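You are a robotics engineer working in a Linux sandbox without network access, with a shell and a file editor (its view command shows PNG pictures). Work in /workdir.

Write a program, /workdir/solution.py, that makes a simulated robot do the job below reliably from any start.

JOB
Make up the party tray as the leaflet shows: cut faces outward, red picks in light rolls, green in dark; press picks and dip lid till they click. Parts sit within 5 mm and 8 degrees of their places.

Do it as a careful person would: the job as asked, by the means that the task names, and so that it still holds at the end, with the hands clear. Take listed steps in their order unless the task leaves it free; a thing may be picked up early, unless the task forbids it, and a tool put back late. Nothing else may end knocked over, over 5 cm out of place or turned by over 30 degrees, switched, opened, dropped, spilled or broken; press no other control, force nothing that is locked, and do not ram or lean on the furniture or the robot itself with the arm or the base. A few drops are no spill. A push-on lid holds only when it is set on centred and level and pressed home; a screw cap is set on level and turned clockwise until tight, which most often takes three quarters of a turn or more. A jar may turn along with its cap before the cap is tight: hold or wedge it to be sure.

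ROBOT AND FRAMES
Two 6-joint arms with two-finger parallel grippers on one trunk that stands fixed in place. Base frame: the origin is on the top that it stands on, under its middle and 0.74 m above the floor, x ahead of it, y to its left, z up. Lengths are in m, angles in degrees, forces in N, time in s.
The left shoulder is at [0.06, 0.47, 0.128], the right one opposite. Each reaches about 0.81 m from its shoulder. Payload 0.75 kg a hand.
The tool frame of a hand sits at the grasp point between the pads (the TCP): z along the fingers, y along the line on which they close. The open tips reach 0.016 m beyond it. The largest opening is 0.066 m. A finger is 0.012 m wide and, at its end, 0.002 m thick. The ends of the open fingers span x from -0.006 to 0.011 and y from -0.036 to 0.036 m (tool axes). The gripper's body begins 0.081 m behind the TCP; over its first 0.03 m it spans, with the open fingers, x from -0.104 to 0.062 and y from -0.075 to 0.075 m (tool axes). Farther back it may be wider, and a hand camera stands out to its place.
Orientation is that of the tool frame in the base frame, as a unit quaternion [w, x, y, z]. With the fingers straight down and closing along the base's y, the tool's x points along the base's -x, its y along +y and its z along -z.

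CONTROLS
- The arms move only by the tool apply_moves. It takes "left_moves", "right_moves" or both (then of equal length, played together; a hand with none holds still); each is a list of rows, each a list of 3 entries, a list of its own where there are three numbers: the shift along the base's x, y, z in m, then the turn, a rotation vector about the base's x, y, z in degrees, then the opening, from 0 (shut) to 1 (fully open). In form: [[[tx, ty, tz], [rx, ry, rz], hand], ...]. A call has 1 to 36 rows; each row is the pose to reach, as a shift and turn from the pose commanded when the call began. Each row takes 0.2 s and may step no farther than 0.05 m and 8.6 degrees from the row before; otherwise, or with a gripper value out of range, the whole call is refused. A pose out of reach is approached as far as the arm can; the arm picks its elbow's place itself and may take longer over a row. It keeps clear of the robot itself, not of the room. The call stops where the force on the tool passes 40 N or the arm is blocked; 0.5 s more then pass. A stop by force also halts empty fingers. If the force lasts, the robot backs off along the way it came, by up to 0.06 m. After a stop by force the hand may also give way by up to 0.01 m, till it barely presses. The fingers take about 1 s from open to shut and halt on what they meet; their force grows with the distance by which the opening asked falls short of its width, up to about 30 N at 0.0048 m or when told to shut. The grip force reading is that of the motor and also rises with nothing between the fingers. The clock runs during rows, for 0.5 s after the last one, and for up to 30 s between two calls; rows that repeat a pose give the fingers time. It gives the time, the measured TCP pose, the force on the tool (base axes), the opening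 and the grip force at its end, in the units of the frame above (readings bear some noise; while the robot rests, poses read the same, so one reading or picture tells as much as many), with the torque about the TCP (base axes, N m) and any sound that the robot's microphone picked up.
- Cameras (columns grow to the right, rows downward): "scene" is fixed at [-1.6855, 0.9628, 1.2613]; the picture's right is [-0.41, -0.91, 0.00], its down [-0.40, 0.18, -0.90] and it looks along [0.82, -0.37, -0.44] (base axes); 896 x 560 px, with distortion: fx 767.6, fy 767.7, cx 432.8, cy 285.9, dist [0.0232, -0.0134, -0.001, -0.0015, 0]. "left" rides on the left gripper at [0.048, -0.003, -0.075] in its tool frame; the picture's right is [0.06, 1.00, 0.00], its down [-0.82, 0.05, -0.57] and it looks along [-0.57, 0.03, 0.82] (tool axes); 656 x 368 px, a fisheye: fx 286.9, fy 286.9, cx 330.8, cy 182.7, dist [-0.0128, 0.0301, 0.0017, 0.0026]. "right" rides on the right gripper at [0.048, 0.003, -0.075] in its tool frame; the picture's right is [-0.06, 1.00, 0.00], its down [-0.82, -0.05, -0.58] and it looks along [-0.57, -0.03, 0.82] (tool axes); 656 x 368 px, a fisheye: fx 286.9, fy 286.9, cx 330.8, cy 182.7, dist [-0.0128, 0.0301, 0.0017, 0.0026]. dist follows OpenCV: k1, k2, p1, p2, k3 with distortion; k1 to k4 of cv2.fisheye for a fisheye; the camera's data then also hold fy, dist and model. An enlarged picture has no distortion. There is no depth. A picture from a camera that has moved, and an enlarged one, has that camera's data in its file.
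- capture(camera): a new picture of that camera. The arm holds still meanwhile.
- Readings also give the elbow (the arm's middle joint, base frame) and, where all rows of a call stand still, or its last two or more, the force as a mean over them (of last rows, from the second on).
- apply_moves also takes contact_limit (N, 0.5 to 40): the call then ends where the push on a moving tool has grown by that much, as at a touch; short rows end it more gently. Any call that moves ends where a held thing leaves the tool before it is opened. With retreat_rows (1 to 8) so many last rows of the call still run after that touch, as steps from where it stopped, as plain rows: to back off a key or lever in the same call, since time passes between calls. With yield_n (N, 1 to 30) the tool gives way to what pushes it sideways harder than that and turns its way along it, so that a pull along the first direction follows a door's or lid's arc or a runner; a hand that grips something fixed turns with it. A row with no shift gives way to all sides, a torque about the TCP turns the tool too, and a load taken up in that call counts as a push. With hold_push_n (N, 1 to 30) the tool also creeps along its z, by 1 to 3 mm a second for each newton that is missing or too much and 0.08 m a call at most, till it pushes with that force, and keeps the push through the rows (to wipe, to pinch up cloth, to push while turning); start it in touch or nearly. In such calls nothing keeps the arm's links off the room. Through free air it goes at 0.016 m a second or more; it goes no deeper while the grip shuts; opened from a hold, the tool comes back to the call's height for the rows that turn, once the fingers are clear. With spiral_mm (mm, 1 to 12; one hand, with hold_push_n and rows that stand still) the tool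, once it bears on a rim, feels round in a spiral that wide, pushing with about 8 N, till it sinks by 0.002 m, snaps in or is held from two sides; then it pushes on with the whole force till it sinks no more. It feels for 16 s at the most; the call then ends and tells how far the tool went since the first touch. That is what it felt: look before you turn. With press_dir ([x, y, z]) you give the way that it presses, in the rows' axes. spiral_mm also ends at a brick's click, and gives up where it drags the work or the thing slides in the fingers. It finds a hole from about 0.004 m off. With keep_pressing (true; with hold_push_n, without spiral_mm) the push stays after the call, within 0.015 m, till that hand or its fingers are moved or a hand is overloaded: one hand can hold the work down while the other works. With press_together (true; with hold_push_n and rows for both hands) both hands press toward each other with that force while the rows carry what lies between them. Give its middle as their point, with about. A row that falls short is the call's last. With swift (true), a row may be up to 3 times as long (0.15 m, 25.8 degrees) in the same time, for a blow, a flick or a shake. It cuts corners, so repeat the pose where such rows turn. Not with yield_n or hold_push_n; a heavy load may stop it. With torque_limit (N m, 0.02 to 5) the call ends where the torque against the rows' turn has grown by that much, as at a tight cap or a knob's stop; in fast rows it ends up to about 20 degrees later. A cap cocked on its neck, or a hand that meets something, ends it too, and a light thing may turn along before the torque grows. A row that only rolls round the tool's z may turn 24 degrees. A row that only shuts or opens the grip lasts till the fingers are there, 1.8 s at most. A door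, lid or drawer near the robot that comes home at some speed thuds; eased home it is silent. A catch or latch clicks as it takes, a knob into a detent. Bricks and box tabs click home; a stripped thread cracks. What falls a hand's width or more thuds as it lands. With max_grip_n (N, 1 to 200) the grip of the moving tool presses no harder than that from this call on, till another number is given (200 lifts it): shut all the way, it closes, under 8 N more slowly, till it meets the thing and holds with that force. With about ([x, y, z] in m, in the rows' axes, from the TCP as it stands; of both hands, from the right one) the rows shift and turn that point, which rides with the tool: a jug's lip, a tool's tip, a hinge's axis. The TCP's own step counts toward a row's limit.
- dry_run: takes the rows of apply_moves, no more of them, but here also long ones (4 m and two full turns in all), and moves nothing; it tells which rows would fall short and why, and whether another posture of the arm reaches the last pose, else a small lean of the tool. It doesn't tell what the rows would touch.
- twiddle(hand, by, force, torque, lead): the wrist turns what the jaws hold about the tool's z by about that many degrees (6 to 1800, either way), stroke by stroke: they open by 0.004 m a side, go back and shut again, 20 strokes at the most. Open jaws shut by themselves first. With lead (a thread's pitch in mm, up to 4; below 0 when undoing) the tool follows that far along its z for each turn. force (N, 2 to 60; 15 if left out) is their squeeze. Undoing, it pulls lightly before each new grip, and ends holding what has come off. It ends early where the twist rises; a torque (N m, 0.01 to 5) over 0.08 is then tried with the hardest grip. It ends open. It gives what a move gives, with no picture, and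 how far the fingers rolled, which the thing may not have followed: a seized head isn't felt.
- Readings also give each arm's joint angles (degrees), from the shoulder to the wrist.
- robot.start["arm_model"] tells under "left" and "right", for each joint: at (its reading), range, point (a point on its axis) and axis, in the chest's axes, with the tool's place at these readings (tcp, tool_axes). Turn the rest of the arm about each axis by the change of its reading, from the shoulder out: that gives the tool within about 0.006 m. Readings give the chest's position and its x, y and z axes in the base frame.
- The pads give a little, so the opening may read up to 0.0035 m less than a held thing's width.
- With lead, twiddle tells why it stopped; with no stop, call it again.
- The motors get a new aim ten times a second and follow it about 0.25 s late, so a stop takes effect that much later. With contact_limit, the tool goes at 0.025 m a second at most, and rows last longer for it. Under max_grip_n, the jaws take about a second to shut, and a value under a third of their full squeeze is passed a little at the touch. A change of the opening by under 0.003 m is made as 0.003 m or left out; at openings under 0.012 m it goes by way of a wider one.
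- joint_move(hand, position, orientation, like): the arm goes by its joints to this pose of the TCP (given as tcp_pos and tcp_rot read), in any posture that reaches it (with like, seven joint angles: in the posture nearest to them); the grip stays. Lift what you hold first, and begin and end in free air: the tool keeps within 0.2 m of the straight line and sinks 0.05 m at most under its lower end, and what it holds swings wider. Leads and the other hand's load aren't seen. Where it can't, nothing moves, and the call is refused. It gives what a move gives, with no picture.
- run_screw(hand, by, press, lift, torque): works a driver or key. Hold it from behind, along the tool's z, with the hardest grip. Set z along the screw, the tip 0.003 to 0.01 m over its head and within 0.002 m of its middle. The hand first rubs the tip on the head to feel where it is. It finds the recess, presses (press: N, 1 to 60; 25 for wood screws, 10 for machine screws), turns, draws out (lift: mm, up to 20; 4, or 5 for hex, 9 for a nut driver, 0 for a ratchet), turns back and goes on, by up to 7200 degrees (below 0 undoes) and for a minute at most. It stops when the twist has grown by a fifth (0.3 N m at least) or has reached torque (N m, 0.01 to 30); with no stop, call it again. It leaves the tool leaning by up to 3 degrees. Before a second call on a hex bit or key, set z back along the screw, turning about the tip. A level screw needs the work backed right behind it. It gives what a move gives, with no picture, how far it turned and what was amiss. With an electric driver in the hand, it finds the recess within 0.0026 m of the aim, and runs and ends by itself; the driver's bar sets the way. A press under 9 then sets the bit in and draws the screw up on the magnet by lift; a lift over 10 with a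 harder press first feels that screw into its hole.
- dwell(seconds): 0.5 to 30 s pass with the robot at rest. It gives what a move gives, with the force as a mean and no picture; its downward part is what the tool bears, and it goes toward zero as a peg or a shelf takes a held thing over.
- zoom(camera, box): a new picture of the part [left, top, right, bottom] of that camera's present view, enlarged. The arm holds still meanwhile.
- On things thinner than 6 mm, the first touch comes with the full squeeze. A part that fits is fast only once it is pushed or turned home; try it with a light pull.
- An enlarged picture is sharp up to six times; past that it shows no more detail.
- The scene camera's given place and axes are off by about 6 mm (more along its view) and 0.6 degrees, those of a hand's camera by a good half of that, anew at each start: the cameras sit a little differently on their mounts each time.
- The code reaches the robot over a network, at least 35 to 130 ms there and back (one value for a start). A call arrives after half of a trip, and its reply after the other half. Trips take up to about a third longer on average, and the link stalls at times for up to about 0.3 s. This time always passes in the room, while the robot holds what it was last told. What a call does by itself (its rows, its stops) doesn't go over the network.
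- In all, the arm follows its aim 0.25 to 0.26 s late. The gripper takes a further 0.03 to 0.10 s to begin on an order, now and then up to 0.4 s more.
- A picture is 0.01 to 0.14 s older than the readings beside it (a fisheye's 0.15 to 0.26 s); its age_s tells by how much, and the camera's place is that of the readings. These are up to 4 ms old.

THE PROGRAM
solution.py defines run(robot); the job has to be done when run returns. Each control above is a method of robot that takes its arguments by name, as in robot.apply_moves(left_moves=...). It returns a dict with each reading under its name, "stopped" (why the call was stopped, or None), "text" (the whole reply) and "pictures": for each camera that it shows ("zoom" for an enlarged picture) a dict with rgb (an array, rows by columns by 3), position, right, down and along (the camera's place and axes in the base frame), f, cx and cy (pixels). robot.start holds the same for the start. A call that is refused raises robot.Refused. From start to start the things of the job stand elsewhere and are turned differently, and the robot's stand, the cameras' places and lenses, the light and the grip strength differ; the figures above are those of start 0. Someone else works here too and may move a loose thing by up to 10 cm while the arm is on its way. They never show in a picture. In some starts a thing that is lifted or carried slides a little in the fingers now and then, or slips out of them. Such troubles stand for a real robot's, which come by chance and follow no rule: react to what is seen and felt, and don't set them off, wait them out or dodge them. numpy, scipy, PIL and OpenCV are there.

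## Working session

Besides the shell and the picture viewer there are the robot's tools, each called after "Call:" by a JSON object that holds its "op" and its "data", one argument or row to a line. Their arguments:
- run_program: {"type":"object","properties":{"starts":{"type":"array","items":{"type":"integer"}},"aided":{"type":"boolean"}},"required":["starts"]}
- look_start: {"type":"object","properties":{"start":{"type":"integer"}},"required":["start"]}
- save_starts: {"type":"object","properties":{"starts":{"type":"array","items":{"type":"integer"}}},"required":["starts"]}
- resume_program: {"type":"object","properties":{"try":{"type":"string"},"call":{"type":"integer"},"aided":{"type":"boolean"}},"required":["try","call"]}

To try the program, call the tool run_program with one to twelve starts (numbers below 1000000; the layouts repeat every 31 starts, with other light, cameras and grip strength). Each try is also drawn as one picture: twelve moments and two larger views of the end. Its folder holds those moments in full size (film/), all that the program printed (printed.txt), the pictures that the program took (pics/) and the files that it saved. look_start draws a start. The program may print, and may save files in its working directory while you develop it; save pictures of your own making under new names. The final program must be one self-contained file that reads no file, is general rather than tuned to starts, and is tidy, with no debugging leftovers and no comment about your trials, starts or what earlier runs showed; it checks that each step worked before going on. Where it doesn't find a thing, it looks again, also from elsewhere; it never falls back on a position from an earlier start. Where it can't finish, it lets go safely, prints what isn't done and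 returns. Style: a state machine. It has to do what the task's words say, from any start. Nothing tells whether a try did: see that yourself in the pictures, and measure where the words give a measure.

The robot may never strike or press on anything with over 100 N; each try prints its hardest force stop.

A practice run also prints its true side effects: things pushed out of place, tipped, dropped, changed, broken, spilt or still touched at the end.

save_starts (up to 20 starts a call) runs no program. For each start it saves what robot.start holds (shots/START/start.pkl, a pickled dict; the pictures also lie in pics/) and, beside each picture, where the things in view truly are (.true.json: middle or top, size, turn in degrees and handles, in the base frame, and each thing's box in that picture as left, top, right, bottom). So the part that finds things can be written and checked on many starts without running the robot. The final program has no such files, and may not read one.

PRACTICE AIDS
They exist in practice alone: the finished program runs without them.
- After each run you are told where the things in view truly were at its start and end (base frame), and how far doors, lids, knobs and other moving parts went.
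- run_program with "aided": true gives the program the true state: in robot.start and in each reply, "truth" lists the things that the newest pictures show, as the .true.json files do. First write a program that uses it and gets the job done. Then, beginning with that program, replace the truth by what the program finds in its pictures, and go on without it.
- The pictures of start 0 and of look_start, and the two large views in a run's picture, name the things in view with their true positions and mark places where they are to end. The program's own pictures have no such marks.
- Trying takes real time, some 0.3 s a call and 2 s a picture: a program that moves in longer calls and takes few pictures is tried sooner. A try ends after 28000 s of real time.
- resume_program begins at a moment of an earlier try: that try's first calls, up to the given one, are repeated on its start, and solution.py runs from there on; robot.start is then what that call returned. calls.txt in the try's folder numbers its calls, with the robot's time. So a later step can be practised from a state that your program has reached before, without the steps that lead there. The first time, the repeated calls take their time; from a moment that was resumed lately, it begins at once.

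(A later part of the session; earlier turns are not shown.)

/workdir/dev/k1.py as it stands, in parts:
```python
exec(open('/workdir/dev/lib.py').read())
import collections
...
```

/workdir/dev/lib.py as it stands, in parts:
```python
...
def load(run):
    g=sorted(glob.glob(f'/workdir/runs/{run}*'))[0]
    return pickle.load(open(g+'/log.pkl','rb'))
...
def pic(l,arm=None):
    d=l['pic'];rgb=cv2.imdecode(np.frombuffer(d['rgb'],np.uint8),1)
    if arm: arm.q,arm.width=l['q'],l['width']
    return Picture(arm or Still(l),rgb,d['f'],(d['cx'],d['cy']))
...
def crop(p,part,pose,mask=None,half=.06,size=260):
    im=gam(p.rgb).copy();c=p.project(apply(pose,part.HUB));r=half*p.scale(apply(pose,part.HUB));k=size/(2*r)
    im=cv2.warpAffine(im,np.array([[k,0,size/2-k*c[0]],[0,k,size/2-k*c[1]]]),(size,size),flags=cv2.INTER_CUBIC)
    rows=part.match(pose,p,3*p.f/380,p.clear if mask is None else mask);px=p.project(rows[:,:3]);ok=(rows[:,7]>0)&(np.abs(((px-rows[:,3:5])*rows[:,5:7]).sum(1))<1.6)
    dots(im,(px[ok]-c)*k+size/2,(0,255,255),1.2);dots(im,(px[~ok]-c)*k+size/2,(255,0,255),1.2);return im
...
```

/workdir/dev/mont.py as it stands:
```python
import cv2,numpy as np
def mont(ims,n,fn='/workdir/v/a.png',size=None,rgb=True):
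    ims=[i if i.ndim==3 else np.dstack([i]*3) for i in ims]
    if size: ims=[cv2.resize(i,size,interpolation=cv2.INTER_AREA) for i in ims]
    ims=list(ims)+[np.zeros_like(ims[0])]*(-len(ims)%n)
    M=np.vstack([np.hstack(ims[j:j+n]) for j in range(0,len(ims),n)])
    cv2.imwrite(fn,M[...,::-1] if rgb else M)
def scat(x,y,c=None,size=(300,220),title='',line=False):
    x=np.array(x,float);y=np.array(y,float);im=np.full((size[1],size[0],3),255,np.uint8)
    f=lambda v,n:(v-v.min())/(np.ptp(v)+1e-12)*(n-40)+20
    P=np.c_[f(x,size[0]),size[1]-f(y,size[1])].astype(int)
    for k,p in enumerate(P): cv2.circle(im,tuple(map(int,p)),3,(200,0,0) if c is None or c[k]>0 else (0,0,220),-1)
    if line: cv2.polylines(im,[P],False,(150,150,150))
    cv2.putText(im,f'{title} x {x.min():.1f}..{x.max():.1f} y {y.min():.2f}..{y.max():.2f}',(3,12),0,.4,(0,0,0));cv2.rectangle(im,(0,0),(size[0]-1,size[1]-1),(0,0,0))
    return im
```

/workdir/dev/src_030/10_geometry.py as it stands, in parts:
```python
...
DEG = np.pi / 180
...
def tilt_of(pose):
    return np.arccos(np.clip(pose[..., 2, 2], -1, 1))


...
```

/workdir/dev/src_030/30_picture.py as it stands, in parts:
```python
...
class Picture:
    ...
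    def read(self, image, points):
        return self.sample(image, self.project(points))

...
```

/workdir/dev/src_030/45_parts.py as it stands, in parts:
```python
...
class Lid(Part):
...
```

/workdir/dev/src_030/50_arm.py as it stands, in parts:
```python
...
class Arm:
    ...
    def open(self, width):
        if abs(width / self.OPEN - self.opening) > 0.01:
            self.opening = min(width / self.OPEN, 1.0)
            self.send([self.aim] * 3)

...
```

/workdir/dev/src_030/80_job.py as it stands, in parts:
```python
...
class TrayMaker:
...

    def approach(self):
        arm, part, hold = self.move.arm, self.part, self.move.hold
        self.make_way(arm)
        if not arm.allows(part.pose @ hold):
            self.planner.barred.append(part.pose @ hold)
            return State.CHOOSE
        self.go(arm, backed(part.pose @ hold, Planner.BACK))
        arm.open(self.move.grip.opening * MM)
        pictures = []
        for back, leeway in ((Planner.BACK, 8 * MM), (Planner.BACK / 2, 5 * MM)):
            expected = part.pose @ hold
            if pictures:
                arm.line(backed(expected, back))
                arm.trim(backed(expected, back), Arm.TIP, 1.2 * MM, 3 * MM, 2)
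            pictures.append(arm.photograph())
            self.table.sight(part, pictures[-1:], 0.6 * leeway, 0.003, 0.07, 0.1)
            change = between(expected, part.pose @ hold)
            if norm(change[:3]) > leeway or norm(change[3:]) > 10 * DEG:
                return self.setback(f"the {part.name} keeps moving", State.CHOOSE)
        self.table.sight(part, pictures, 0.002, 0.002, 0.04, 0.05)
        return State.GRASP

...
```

```bash
cd /workdir && for r in 41 42 44; do echo == $r; awk '/===== .* dip lid/{p=1} /===== .* light roll/{p=0} p' runs/030_start$r/out.txt | grep -v "platter\|trim\|^[A-Z_]* #\|width" | cut -c1-110; done; python3 - <<'E'
exec(open('dev/lib.py').read())
ims=[]
for r in (41,42,44):
  LOG,_=load(f'030_start{r}')
  sel=[l for l in LOG if l['tag'] in('check','approach') and l['call']>80 and any(t['name']=='dip lid' for t in l['things'])][:4]
  for l in sel:
    p=pic(l);t=[t for t in l['things'] if t['name']=='dip lid'][-1]
    im=crop(p,Lid('x'),t['after'],half=.045,size=390)
    cv2.putText(im,f"{r} {l.get('call','')} {l['tag']} {tilt_of(t['after'])/DEG:.0f}",(5,30),0,.8,(255,255,0),2);ims.append(im)
mont(ims,4,size=(390,390))
E
```

```text
== 41
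===== #59 dip lid right at [0.629, -0.381, 0.007] tilt 0 grip 0 lean 0 cost 0.7 place 1
   fit dip lid 0.97/86 [3.1, -0.0, 0.8, 0.0, 0.4, 0.0] 
   fit dip lid 0.97/88 [0.0, 0.3, 0.8, 0.0, 0.1, 0.0] 
   fit dip lid 0.95/171 [0.0, -0.2, 0.1, 0.1, -0.0, -0.0] 
   fit dip lid 0.92/72 [-0.8, 0.0, -1.9, -0.3, 0.1, -0.0] 
   fit dip lid 0.93/71 [0.0, -0.1, -0.2, -0.4, -0.1, -0.0] 
   fit dip lid 0.92/70 [0.0, 0.0, -0.1, -0.2, -0.0, 0.0] 
   land 2 [1.2, 2.5, 1.3, 0.6, -0.4, 0.2] [2.7, 3.6, 10.1] False
   fit dip lid 1.00/76 [-0.3, -1.9, -0.4, -7.9, -3.1, -111.6] 
!!!!! SETBACK #91 the dip lid does not sit in its place
   seated [-1.2, -0.5, 0.9, 7.9, -0.0] False False
===== #91 dip lid left at [0.367, -0.003, 0.043] tilt 8 grip 0 lean -5 cost 1.4 place 1
   fit dip lid 0.98/84 [-1.0, -2.5, 0.3, 7.2, -4.0, -0.0] 
   fit dip lid 0.91/87 [0.6, 0.8, 0.9, -6.7, 2.5, -0.0] 
   fit dip lid 0.82/153 [-0.4, -0.4, -0.1, 0.9, -0.4, 0.0] 
   fit dip lid 0.81/64 [-0.0, -0.7, 0.6, -0.3, 0.1, -0.0] 
   fit dip lid 0.85/66 [-0.1, 0.3, 0.0, -0.5, -0.5, 0.0] 
   land 2 [2.0, -0.9, 4.8, -0.9, -0.5, 0.3] [1.0, -0.9, 7.1] False
   fit dip lid 0.93/89 [0.3, 0.2, -1.0, 7.9, 2.9, 108.0] 
!!!!! SETBACK #118 the dip lid does not sit in its place
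   seated [-2.2, 1.4, 3.7, 6.8, -0.0] False False
===== #118 dip lid right at [0.368, -0.006, 0.045] tilt 7 grip 1 lean 5 cost 1.2 place 1
   fit dip lid 1.00/80 [1.0, 1.1, 0.7, 0.0, 0.5, 0.0] 
   fit dip lid 1.00/70 [-0.3, 0.3, -1.3, 5.3, 6.9, -0.1] 
   fit dip lid 1.00/140 [0.0, -0.1, 0.0, 0.0, -0.2, -0.0] 
   fit dip lid 0.80/59 [0.2, 0.1, -2.0, 0.1, -0.1, 0.0] 
   fit dip lid 0.75/54 [-0.6, -0.4, 0.3, -0.0, -0.0, -0.0] 
   land 2 [-0.5, 0.5, -0.0, -0.1, -0.1, 0.0] [-2.1, -2.2, 3.3] False
   fit dip lid 0.96/82 [0.3, -0.4, 2.0, 0.8, -0.7, -161.4] 
   seated [0.2, -0.1, 1.9, 0.4, -0.0] True False
   fit dip lid 0.96/85 [0.3, 0.2, -0.3, 0.3, 0.4, -0.0] 
   land 1 [0.3, 0.1, 0.0, 0.4, -0.1, 0.1] [1.2, 3.2, 3.6] False
      >> 153 heard: snap
   press 4 [-0.2, 0.3, -1.5, -0.4, -0.2, -0.0] True
   fit dip lid 0.98/87 [-0.4, -0.2, 0.2, 0.7, 0.2, -0.1] 
   seated [0.3, -0.2, 0.2, 0.7, -0.0] True True
== 42
===== #59 dip lid right at [0.211, -0.229, 0.014] tilt 0 grip 0 lean 0 cost 0.7 place 1
   fit dip lid 0.79/72 [-0.0, -0.2, -0.0, -0.1, 0.3, -0.0] 
   fit dip lid 0.89/79 [-0.1, 0.3, -0.9, 0.2, 0.4, -0.0] 
   fit dip lid 0.85/153 [0.1, -0.1, -0.2, -0.0, 0.1, 0.0] 
   fit dip lid 0.92/70 [-0.1, 0.0, 1.9, -0.2, 0.4, 0.0] 
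   fit dip lid 0.96/73 [0.1, -0.1, -0.1, -0.4, -0.1, -0.0] 
   land 2 [0.0, 2.1, 3.2, 0.3, -0.4, 0.1] [1.8, 2.1, 5.8] False
   fit dip lid 0.89/76 [-0.6, -1.8, -1.9, -6.9, -2.7, 70.4] 
!!!!! SETBACK #88 the dip lid does not sit in its place
   seated [-0.6, 0.1, 1.3, 6.6, 0.0] False False
===== #88 dip lid right at [0.367, -0.013, 0.044] tilt 7 grip 0 lean -5 cost 1.4 place 1
   fit dip lid 0.99/86 [0.8, -0.3, 0.2, 3.7, 6.1, 0.0] 
   fit dip lid 0.95/87 [-0.2, -0.2, 0.0, -0.1, -0.0, 0.0] 
   fit dip lid 0.96/172 [0.0, 0.1, -0.1, 0.2, 0.3, -0.0] 
   fit dip lid 0.92/73 [0.2, 0.3, -0.2, 0.1, 0.1, 0.0] 
   fit dip lid 0.91/72 [-0.1, -0.0, 0.1, 0.0, 0.1, -0.0] 
   land 1 [-0.2, 1.0, 1.0, 0.0, 0.0, 0.1] [1.9, 3.2, 7.1] False
   fit dip lid 0.99/93 [-0.9, -0.3, 1.0, -0.8, -0.1, 150.5] 
   seated [-1.3, 0.0, 1.9, 0.4, 0.0] True False
   fit dip lid 0.93/83 [0.0, -0.0, 0.1, -0.0, -0.4, -0.0] 
   land 1 [-0.9, -0.5, -0.6, 0.1, 0.1, -0.3] [-0.7, -2.3, 4.3] False
      >> 120 heard: snap
   press 4 [0.3, 0.2, -1.1, 0.0, 0.2, 0.0] True
   fit dip lid 0.93/85 [0.2, -0.3, 1.0, 0.0, 0.4, -0.0] 
   seated [-1.0, -0.1, 1.0, 0.4, 0.0] True True
== 44
===== #59 dip lid right at [0.384, -0.472, 0.013] tilt 0 grip 0 lean 5 cost 0.7 place 1
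   fit dip lid 0.87/75 [0.2, 0.9, -0.1, -0.0, 0.1, 0.0] 
   fit dip lid 0.91/81 [0.4, 0.3, 0.8, -0.0, 0.1, 0.0] 
   fit dip lid 0.90/158 [-0.2, -0.1, -0.5, 0.5, 0.1, -0.0] 
   fit dip lid 0.96/72 [0.1, 0.0, 0.5, 0.2, 0.1, 0.0] 
   fit dip lid 0.97/73 [-0.1, -0.0, -0.1, 0.2, 0.1, -0.0] 
   land 2 [0.3, 0.5, 0.9, 0.3, -0.2, 0.2] [2.9, 5.3, 8.7] False
   fit dip lid 1.00/70 [-0.4, 0.1, -0.8, -11.8, 8.3, -111.2] 
!!!!! SETBACK #82 the dip lid does not sit in its place
   seated [0.4, 0.5, 0.1, 11.7, -0.0] False False
===== #82 dip lid right at [0.392, -0.012, 0.042] tilt 12 grip 0 lean 10 cost 1.5 place 1
   fit dip lid 0.92/86 [-0.3, 0.2, 1.0, 0.1, -11.4, -0.0] 
!!!!! SETBACK #86 the dip lid keeps moving
===== #86 dip lid right at [0.392, -0.011, 0.043] tilt 0 grip 0 lean 5 cost 1.4 place 1
   fit dip lid 0.99/85 [0.5, 0.0, 0.2, -0.3, -0.2, 0.0] 
   fit dip lid 0.95/83 [-0.3, 0.1, 0.4, 0.1, 0.1, -0.0] 
   fit dip lid 0.94/163 [0.1, -0.1, -0.2, -0.1, 0.4, -0.0] 
   fit dip lid 0.96/71 [0.2, -0.1, 0.1, 0.1, 0.2, 0.0] 
   fit dip lid 0.99/73 [-0.1, -0.0, -0.1, 0.1, 0.1, 0.0] 
   land 1 [0.3, 0.7, 0.9, -0.0, -0.3, 0.1] [2.6, 4.6, 10.7] False
   fit dip lid 0.94/81 [-0.8, -0.1, 0.6, 0.3, 0.5, 48.4] 
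   seated [0.1, 0.7, 1.5, 0.4, -0.0] True False
   fit dip lid 1.00/86 [0.2, -0.0, -0.0, 0.2, 0.3, -0.0] 
   land 1 [0.6, 0.1, -0.4, 0.2, -0.1, 0.3] [1.6, 2.6, 6.0] False
      >> 114 heard: snap
   press 3 [-0.1, 0.2, -1.2, -0.4, -0.0, -0.1] True
   fit dip lid 1.00/70 [0.3, 0.2, 0.0, -2.2, 8.9, 0.1] 
   seated [0.6, 0.5, 0.0, 9.8, -0.0] True True
```

View /workdir/v/a.png

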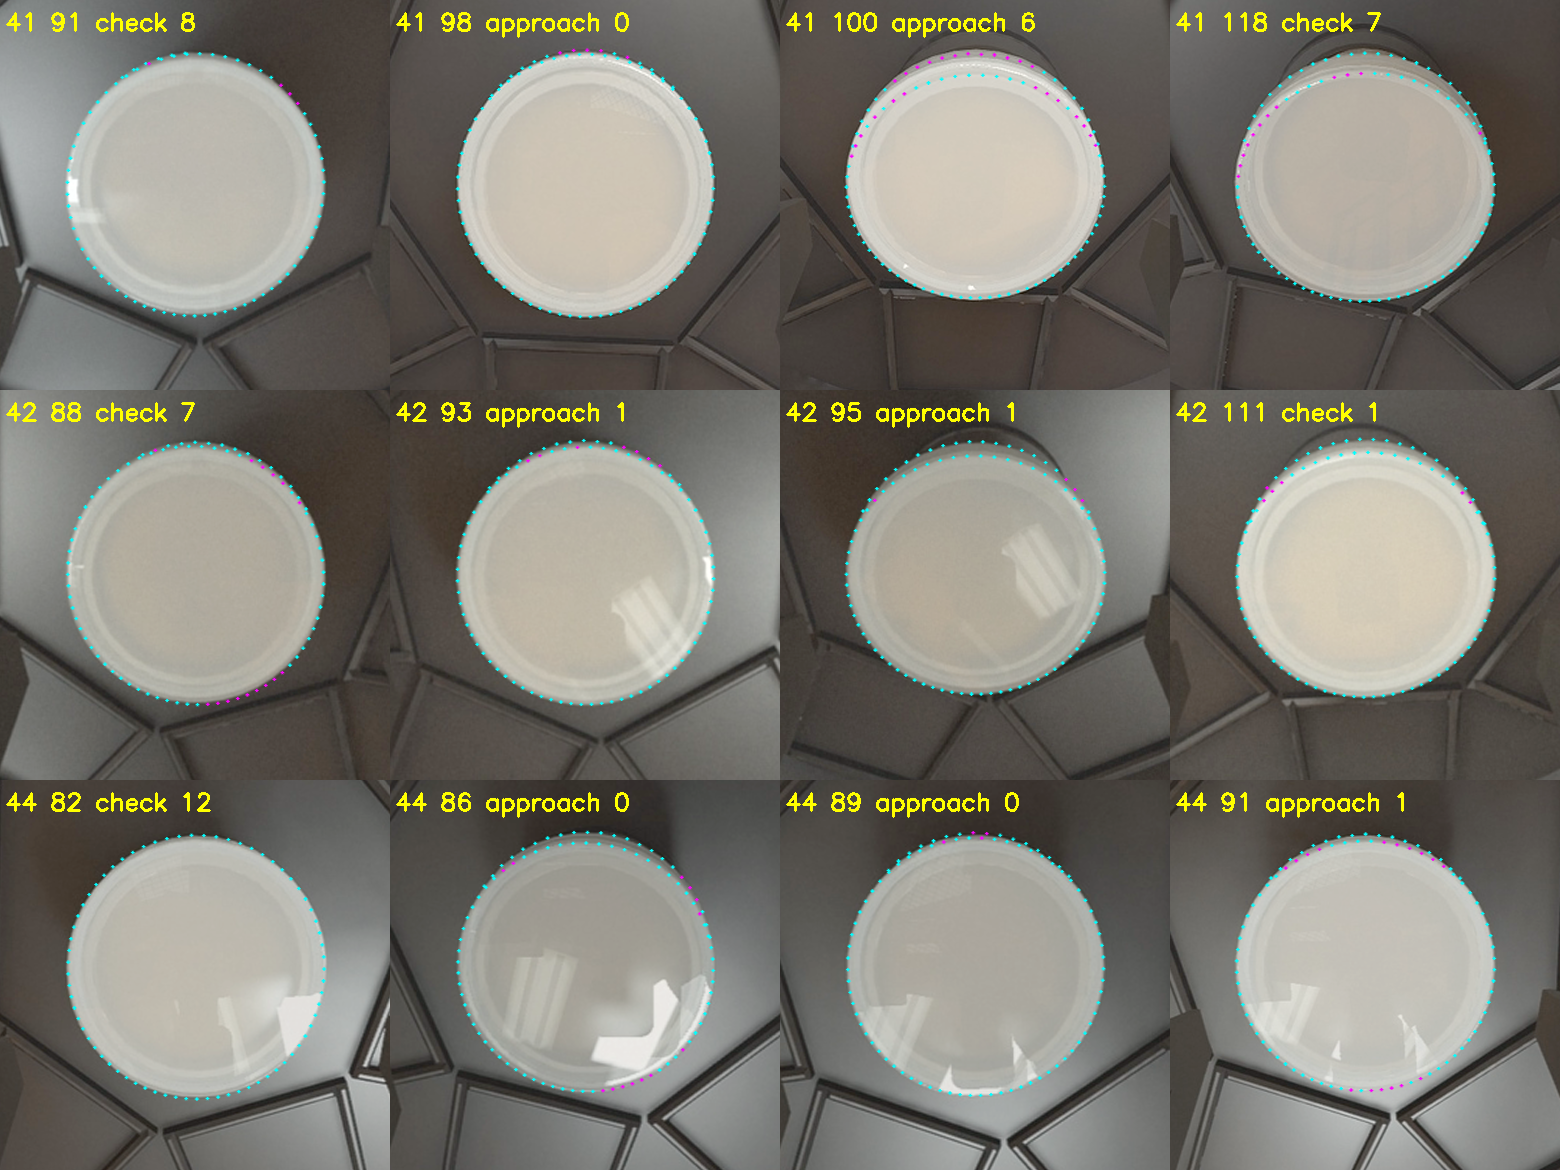

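```bash
cd /workdir && wc -l src/*.py
```

```text
  168 src/10_geometry.py
   67 src/20_kinematics.py
  198 src/30_picture.py
  116 src/35_overhead.py
  142 src/40_things.py
  262 src/45_parts.py
  195 src/50_arm.py
   83 src/55_calibration.py
  238 src/60_table.py
  153 src/70_planner.py
  337 src/80_job.py
 1959 total
```

```bash
cd /workdir && cat src/80_job.py
```

```text
# ----------------------------------------------------------------- the job

class State(Enum):
    CALIBRATE = auto()
    SURVEY = auto()
    CHOOSE = auto()
    APPROACH = auto()
    GRASP = auto()
    CARRY = auto()
    LINE_UP = auto()
    SET_DOWN = auto()
    PRESS = auto()
    CHECK = auto()
    INSPECT = auto()
    RECOVER = auto()
    DONE = auto()
    GIVE_UP = auto()


class TrayMaker:
    """The state machine: each state is a method that gives the next state or raises Trouble."""

    # Poses of the left hand as x, y, z, yaw and lean; the right hand takes their mirror images.
    PARK = (0.26, 0.52, 0.26, 0, 0)
    SIDE_VIEWS = ((0.41, 0.49, 0.33, 40, 5), (0.41, 0.48, 0.33, 0, 20), (0.26, 0.50, 0.33, -100, 0))
    PLATTER_VIEWS = ((0.38, 0.05, 0.18, -100, 20), (0.40, 0.17, 0.29, -60, 0), (0.30, 0.20, 0.31, -20, 0),
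                     (0.24, 0.08, 0.30, 40, 0), (0.26, 0.06, 0.18, -30, 40))
    ELSEWHERE = ((0, 0, 0, 0, 0), (-0.03, 0.05, -0.02, 12, 4), (0.02, 0.07, 0.01, -12, -4))
    TRIES_PER_PLACE = 6

    def __init__(self, robot):
        self.arms = Arm(robot, "left"), Arm(robot, "right")
        self.table = Table()
        self.planner = Planner(self.table, self.arms)
        self.arm = self.move = self.goal = None
        self.part = self.place = None
        self.pictures, self.tours = [], 0
        self.inspected = set()
        self.setbacks, self.reason = Counter(), ""

    def run(self):
        state = State.CALIBRATE
        while state not in (State.DONE, State.GIVE_UP):
            try:
                state = getattr(self, state.name.lower())()
            except Trouble as trouble:
                state = self.setback(str(trouble), State.RECOVER)
        self.withdraw()
        if state is State.GIVE_UP:
            left = Counter(place.name for place in self.pending)
            print(f"Not done: {', '.join(f'{count} x {name}' for name, count in left.items()) or 'the last check'} ({self.reason}).")

    def setback(self, reason, state):
        """Go on to that state, unless too much has gone wrong without progress."""
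        self.reason = reason
        self.setbacks[len(self.pending)] += 1
        return state if self.setbacks[len(self.pending)] < self.TRIES_PER_PLACE else State.GIVE_UP

    @property
    def pending(self):
        return [place for place in self.table.places if not place.done]

    # Getting about

    def make_way(self, arm):
        """It is that arm's turn: the other one gets out of the way."""
        if self.arm not in (None, arm):
            self.park(self.arm)
        self.arm = arm

    def go(self, arm, pose):
        self.make_way(arm)
        for q in self.planner.route(arm, pose):
            arm.swing(q)

    def park(self, arm):
        self.go(arm, arm.station(*self.PARK))

    def tour(self, arms, views):
        """Wide pictures from those views, shifted a little from one tour to the next."""
        shift, pictures = self.ELSEWHERE[self.tours % len(self.ELSEWHERE)], []
        self.tours += 1
        for arm in sorted(arms, key=lambda arm: arm is not self.arm):
            for view in views[::-1] if arm is self.arm and self.tours > 1 else views:
                pose = arm.station(*np.add(view, shift))
                self.go(arm, pose if arm.spare(pose) > 0 else arm.station(*view))
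                pictures.append(arm.photograph(Arm.WIDE))
        return pictures

    def look_at_place(self):
        """A close picture; if the hand is at a place, the platter and what the place lies on are fitted in it."""
        picture = self.arm.photograph()
        if self.place:
            self.table.sight_platter(picture)
            if isinstance(self.place.base, Roll):
                self.table.sight(self.place.base, [picture], 0.002, 0.0005, 0.01, 0.03)
        return picture

    def tool_goal(self, height=0.0):
        """The tool pose that puts the held part that high over its goal."""
        return shifted((self.place.pose if self.place else self.move.rest) @ self.goal, UP * height) @ inv(self.part.local)

    # The states

    def calibrate(self):
        for arm in self.arms:
            arm.open(Arm.OPEN)
            self.park(arm)
        self.arm = None
        pictures = self.tour(self.arms, self.SIDE_VIEWS + self.PLATTER_VIEWS)
        self.table.platter.pose = calibrate(self.table.platter, pictures)
        self.pictures = pictures
        return State.SURVEY

    def survey(self):
        table = self.table
        pictures, self.pictures = self.pictures or self.tour(self.arms, self.SIDE_VIEWS + self.PLATTER_VIEWS), []
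        table.find_platter(pictures)
        table.find_fixtures(pictures)
        table.confirm(table.parts, pictures)
        for kind in (Roll, Cup, Pick, Lid):
            table.search(kind, pictures)
        table.rack_picks()
        table.assign()
        missing = [part.name for part in table.parts if part.local is None]
        if missing and self.setbacks[len(self.pending)] < 2:
            return self.setback(f"the {missing[0]} is not found", State.SURVEY)
        return State.CHOOSE

    def choose(self):
        pending = self.pending
        if self.table.load:
            return State.CARRY
        if len(pending) in (6, 0) and len(pending) not in self.inspected:
            return State.INSPECT
        if not pending:
            return State.DONE
        places = [place for place in pending if place.name == pending[0].name]
        self.place = next((place for place in places if place.part and place.presses < 2), None)
        if self.place:
            self.part = self.place.part
            return State.PRESS
        self.move = self.planner.best_move(places)
        self.part, self.place = self.move.part, self.move.place
        return State.APPROACH

    def approach(self):
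        arm, part, hold = self.move.arm, self.part, self.move.hold
        self.make_way(arm)
        if not arm.allows(part.pose @ hold):
            self.planner.barred.append(part.pose @ hold)
            return State.CHOOSE
        self.go(arm, backed(part.pose @ hold, Planner.BACK))
        arm.open(self.move.grip.opening * MM)
        pictures = []
        for back, leeway in ((Planner.BACK, 8 * MM), (Planner.BACK / 2, 5 * MM)):
            expected = part.pose @ hold
            if pictures:
                arm.line(backed(expected, back))
                arm.trim(backed(expected, back), Arm.TIP, 1.2 * MM, 3 * MM, 2)
            pictures.append(arm.photograph())
            self.table.sight(part, pictures[-1:], 0.6 * leeway, 0.003, 0.07, 0.1)
            change = between(expected, part.pose @ hold)
            if norm(change[:3]) > leeway or norm(change[3:]) > 10 * DEG:
                return self.setback(f"the {part.name} keeps moving", State.CHOOSE)
        self.table.sight(part, pictures, 0.002, 0.002, 0.04, 0.05)
        return State.GRASP

    def grasp(self):
        arm, part, grip = self.arm, self.part, self.move.grip
        tool = part.pose @ self.move.hold
        with self.planner.trying(tool):
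            arm.line(tool, 0.03)
            if arm.force[2] > Arm.TOUCH:
                arm.retreat(Planner.BACK)
                raise Trouble(f"the fingers meet something on their way round the {part.name}")
            arm.trim(tool, Arm.TIP, 1.2 * MM, 2 * MM, 3)
            for force in part.FORCES:
                arm.close(force)
            if abs(arm.width - grip.width * MM) > 0.004:
                raise Trouble(f"the fingers did not close on the {part.name} as they should")
        part.attach(arm)
        part.local = shifted(part.local, [0, -apply(part.local, UP * grip.height * MM)[1], 0])
        for place in self.table.places:
            if place is self.place or place.part is part:
                place.clear()
        arm.line(shifted(arm.pose, UP * part.RISE), 0.03)
        return State.CARRY

    def carry(self):
        arm, part = self.move.arm, self.part
        if self.place and self.place.base is None:
            raise Trouble(f"what the {part.name} goes on is missing")
        pose = self.place.pose if self.place else self.move.rest
        goal = self.planner.goal(self.move, [pose])
        if goal is None:
            return self.put_aside()
        self.goal = inv(pose) @ goal
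        over = next(self.planner.raised(arm, self.tool_goal(), [max(0.075 - goal[2, 3], part.RISE + 0.01), part.RISE]))
        self.go(arm, over)
        self.table.sight(part, [self.look_at_place()], 0.004, 0.004, 0.1, 0.04)
        goal = self.planner.goal(self.move, [self.place.pose if self.place else pose])
        if goal is None:
            return self.put_aside()
        self.goal = inv(self.place.pose if self.place else pose) @ goal
        return State.LINE_UP

    def put_aside(self):
        """The part sits in the hand so that it cannot go to its goal: choose a spot for a new grip."""
        part = self.part
        rests = self.planner.rests(part, self.table.relief(part), part.RESTS[not part.STANDS:])
        rest = self.planner.goal(self.move, rests) if rests else None
        if rest is None:
            raise Trouble(f"the {part.name} cannot be put down as it is held")
        self.place, self.move = None, self.move._replace(place=None, rest=rest)
        return self.setback(f"the {part.name} has slid in the fingers", State.CARRY)

    def line_up(self):
        arm, part = self.arm, self.part
        self.go(arm, self.tool_goal(part.RISE))
        height, hub = part.SINK + 0.007, part.local[:3, 3]
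        arm.line(self.tool_goal(height), 0.04)
        for leeway in part.LEEWAY * np.array([1, 1.2, 1.5, 2]):
            arm.trim(self.tool_goal(height), hub, 0.8 * leeway, 3 * MM, 2)
            self.table.sight(part, [self.look_at_place()], 0.002, 0.002, 0.04, 0.03)
            error = between(part.pose, self.tool_goal() @ part.local)
            if norm(error[:2]) < leeway and norm(error[3:]) < 2 * DEG * leeway / MM:
                return State.SET_DOWN
        return self.setback(f"the {part.name} cannot be lined up", State.CARRY)

    def set_down(self):
        arm, part = self.arm, self.part
        arm.clicked = False
        if not (self.place and isinstance(part, Pick)):
            arm.land(self.tool_goal())
        elif not self.stick_in():
            arm.line(self.tool_goal(part.RISE))
            return self.setback(f"the {part.name} does not slide into its hole", State.CARRY)
        if self.place:
            self.place.clicked = arm.clicked
        self.let_go()
        return State.CHECK

    def stick_in(self):
        """Feed the pick into its hole and press it home; False if it meets something on the way."""
        arm, entered = self.arm, self.tool_goal(self.part.SINK - 0.008)
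        if arm.land(entered) > 4.5 * MM:
            return False
        arm.trim(entered, Arm.TIP, MM, 5 * MM, 2)
        if arm.land(self.tool_goal()) > 0.01:
            return False
        if not arm.clicked:
            arm.press(Arm.TIP)
        return True

    def let_go(self):
        self.part.attach(self.place.base if self.place else None)
        self.arm.open(self.part.release(self.move.grip))

    def press(self):
        part, place = self.part, self.place
        arm, tool = self.planner.press(part)
        hold = inv(part.pose) @ tool
        self.go(arm, backed(tool, Planner.BACK))
        self.table.sight(part, [self.look_at_place()], 0.002, 0.002, 0.03, 0.03)
        arm.close(15)
        arm.line(shifted(part.pose @ hold, UP * 0.008))
        arm.trim(shifted(part.pose @ hold, UP * 0.008), Arm.TIP, 0.8 * MM, 3 * MM)
        arm.clicked = False
        place.presses += 1
        arm.land(part.pose @ hold)
        arm.press(Arm.TIP)
        place.clicked = arm.clicked
        if place.clicked:
            part.pose = shifted(part.pose, UP * (place.pose[2, 3] - part.pose[2, 3]))
        arm.line(shifted(arm.pose, UP * 0.012))
        return State.CHECK if place.clicked else self.setback(f"the {part.name} does not click", State.CHECK)

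    def check(self):
        arm, part, place = self.arm, self.part, self.place
        arm.retreat(0.04)
        if arm.opening == 0:
            arm.open(0.04)
        picture = self.look_at_place()
        self.table.sight(part, [picture], 0.003, 0.002, 0.06, 0.06)
        self.table.assign()
        if place and place.part is not part:
            return self.setback(f"the {part.name} does not sit in its place", State.CHOOSE)
        if place:
            place.checked = True
            if not part.PROUD:
                self.bed(part, place, [picture])
        return State.CHOOSE

    def bed(self, part, place, pictures):
        """Fit a seated part again, knowing that it stands flat on the platter."""
        seen = inv(place.pose) @ part.pose
        part.pose = place.pose @ frame(rz(heading(seen[:3, 0])), apply(seen, part.HUB) * [1, 1, 0])
        self.table.sight(part, pictures, 0.002, 0.0003, 0.005, 0.04)

    def inspect(self):
        """Look the tray over from several sides: before the picks go in, and at the end."""
        stage, table = len(self.pending), self.table
        pictures = self.tour([self.arm], self.PLATTER_VIEWS)
        table.find_platter(pictures)
        table.confirm([place.part for place in table.places if place.part and not place.clicked], pictures)
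        table.assign()
        if len(self.pending) > stage:
            raise Trouble(f"a {self.pending[0].name} is not in its place")
        self.inspected.add(stage)
        return State.CHOOSE

    def recover(self):
        """Free the hand, and find out anew where everything is."""
        load = self.table.load
        arm = load.base if load else self.arm
        if load and arm.width < (self.move.grip.width - 6) * MM:
            self.table.forget(load)
        if not self.table.load and arm.opening == 0:
            arm.open(min(arm.width + 0.014, Arm.OPEN))
        return State.SURVEY if self.table.platter.local is not None else State.CALIBRATE

    def withdraw(self):
        """Put down whatever is still held and take the hand away."""
        with suppress(Trouble):
            if self.table.load:
                self.put_aside()
                self.goal = np.eye(4)
                self.go(self.move.arm, self.tool_goal(self.part.RISE))
                self.arm.land(self.tool_goal())
                self.let_go()
        with suppress(Trouble):
            self.park(self.arm)


def run(robot):
    TrayMaker(robot).run()
```

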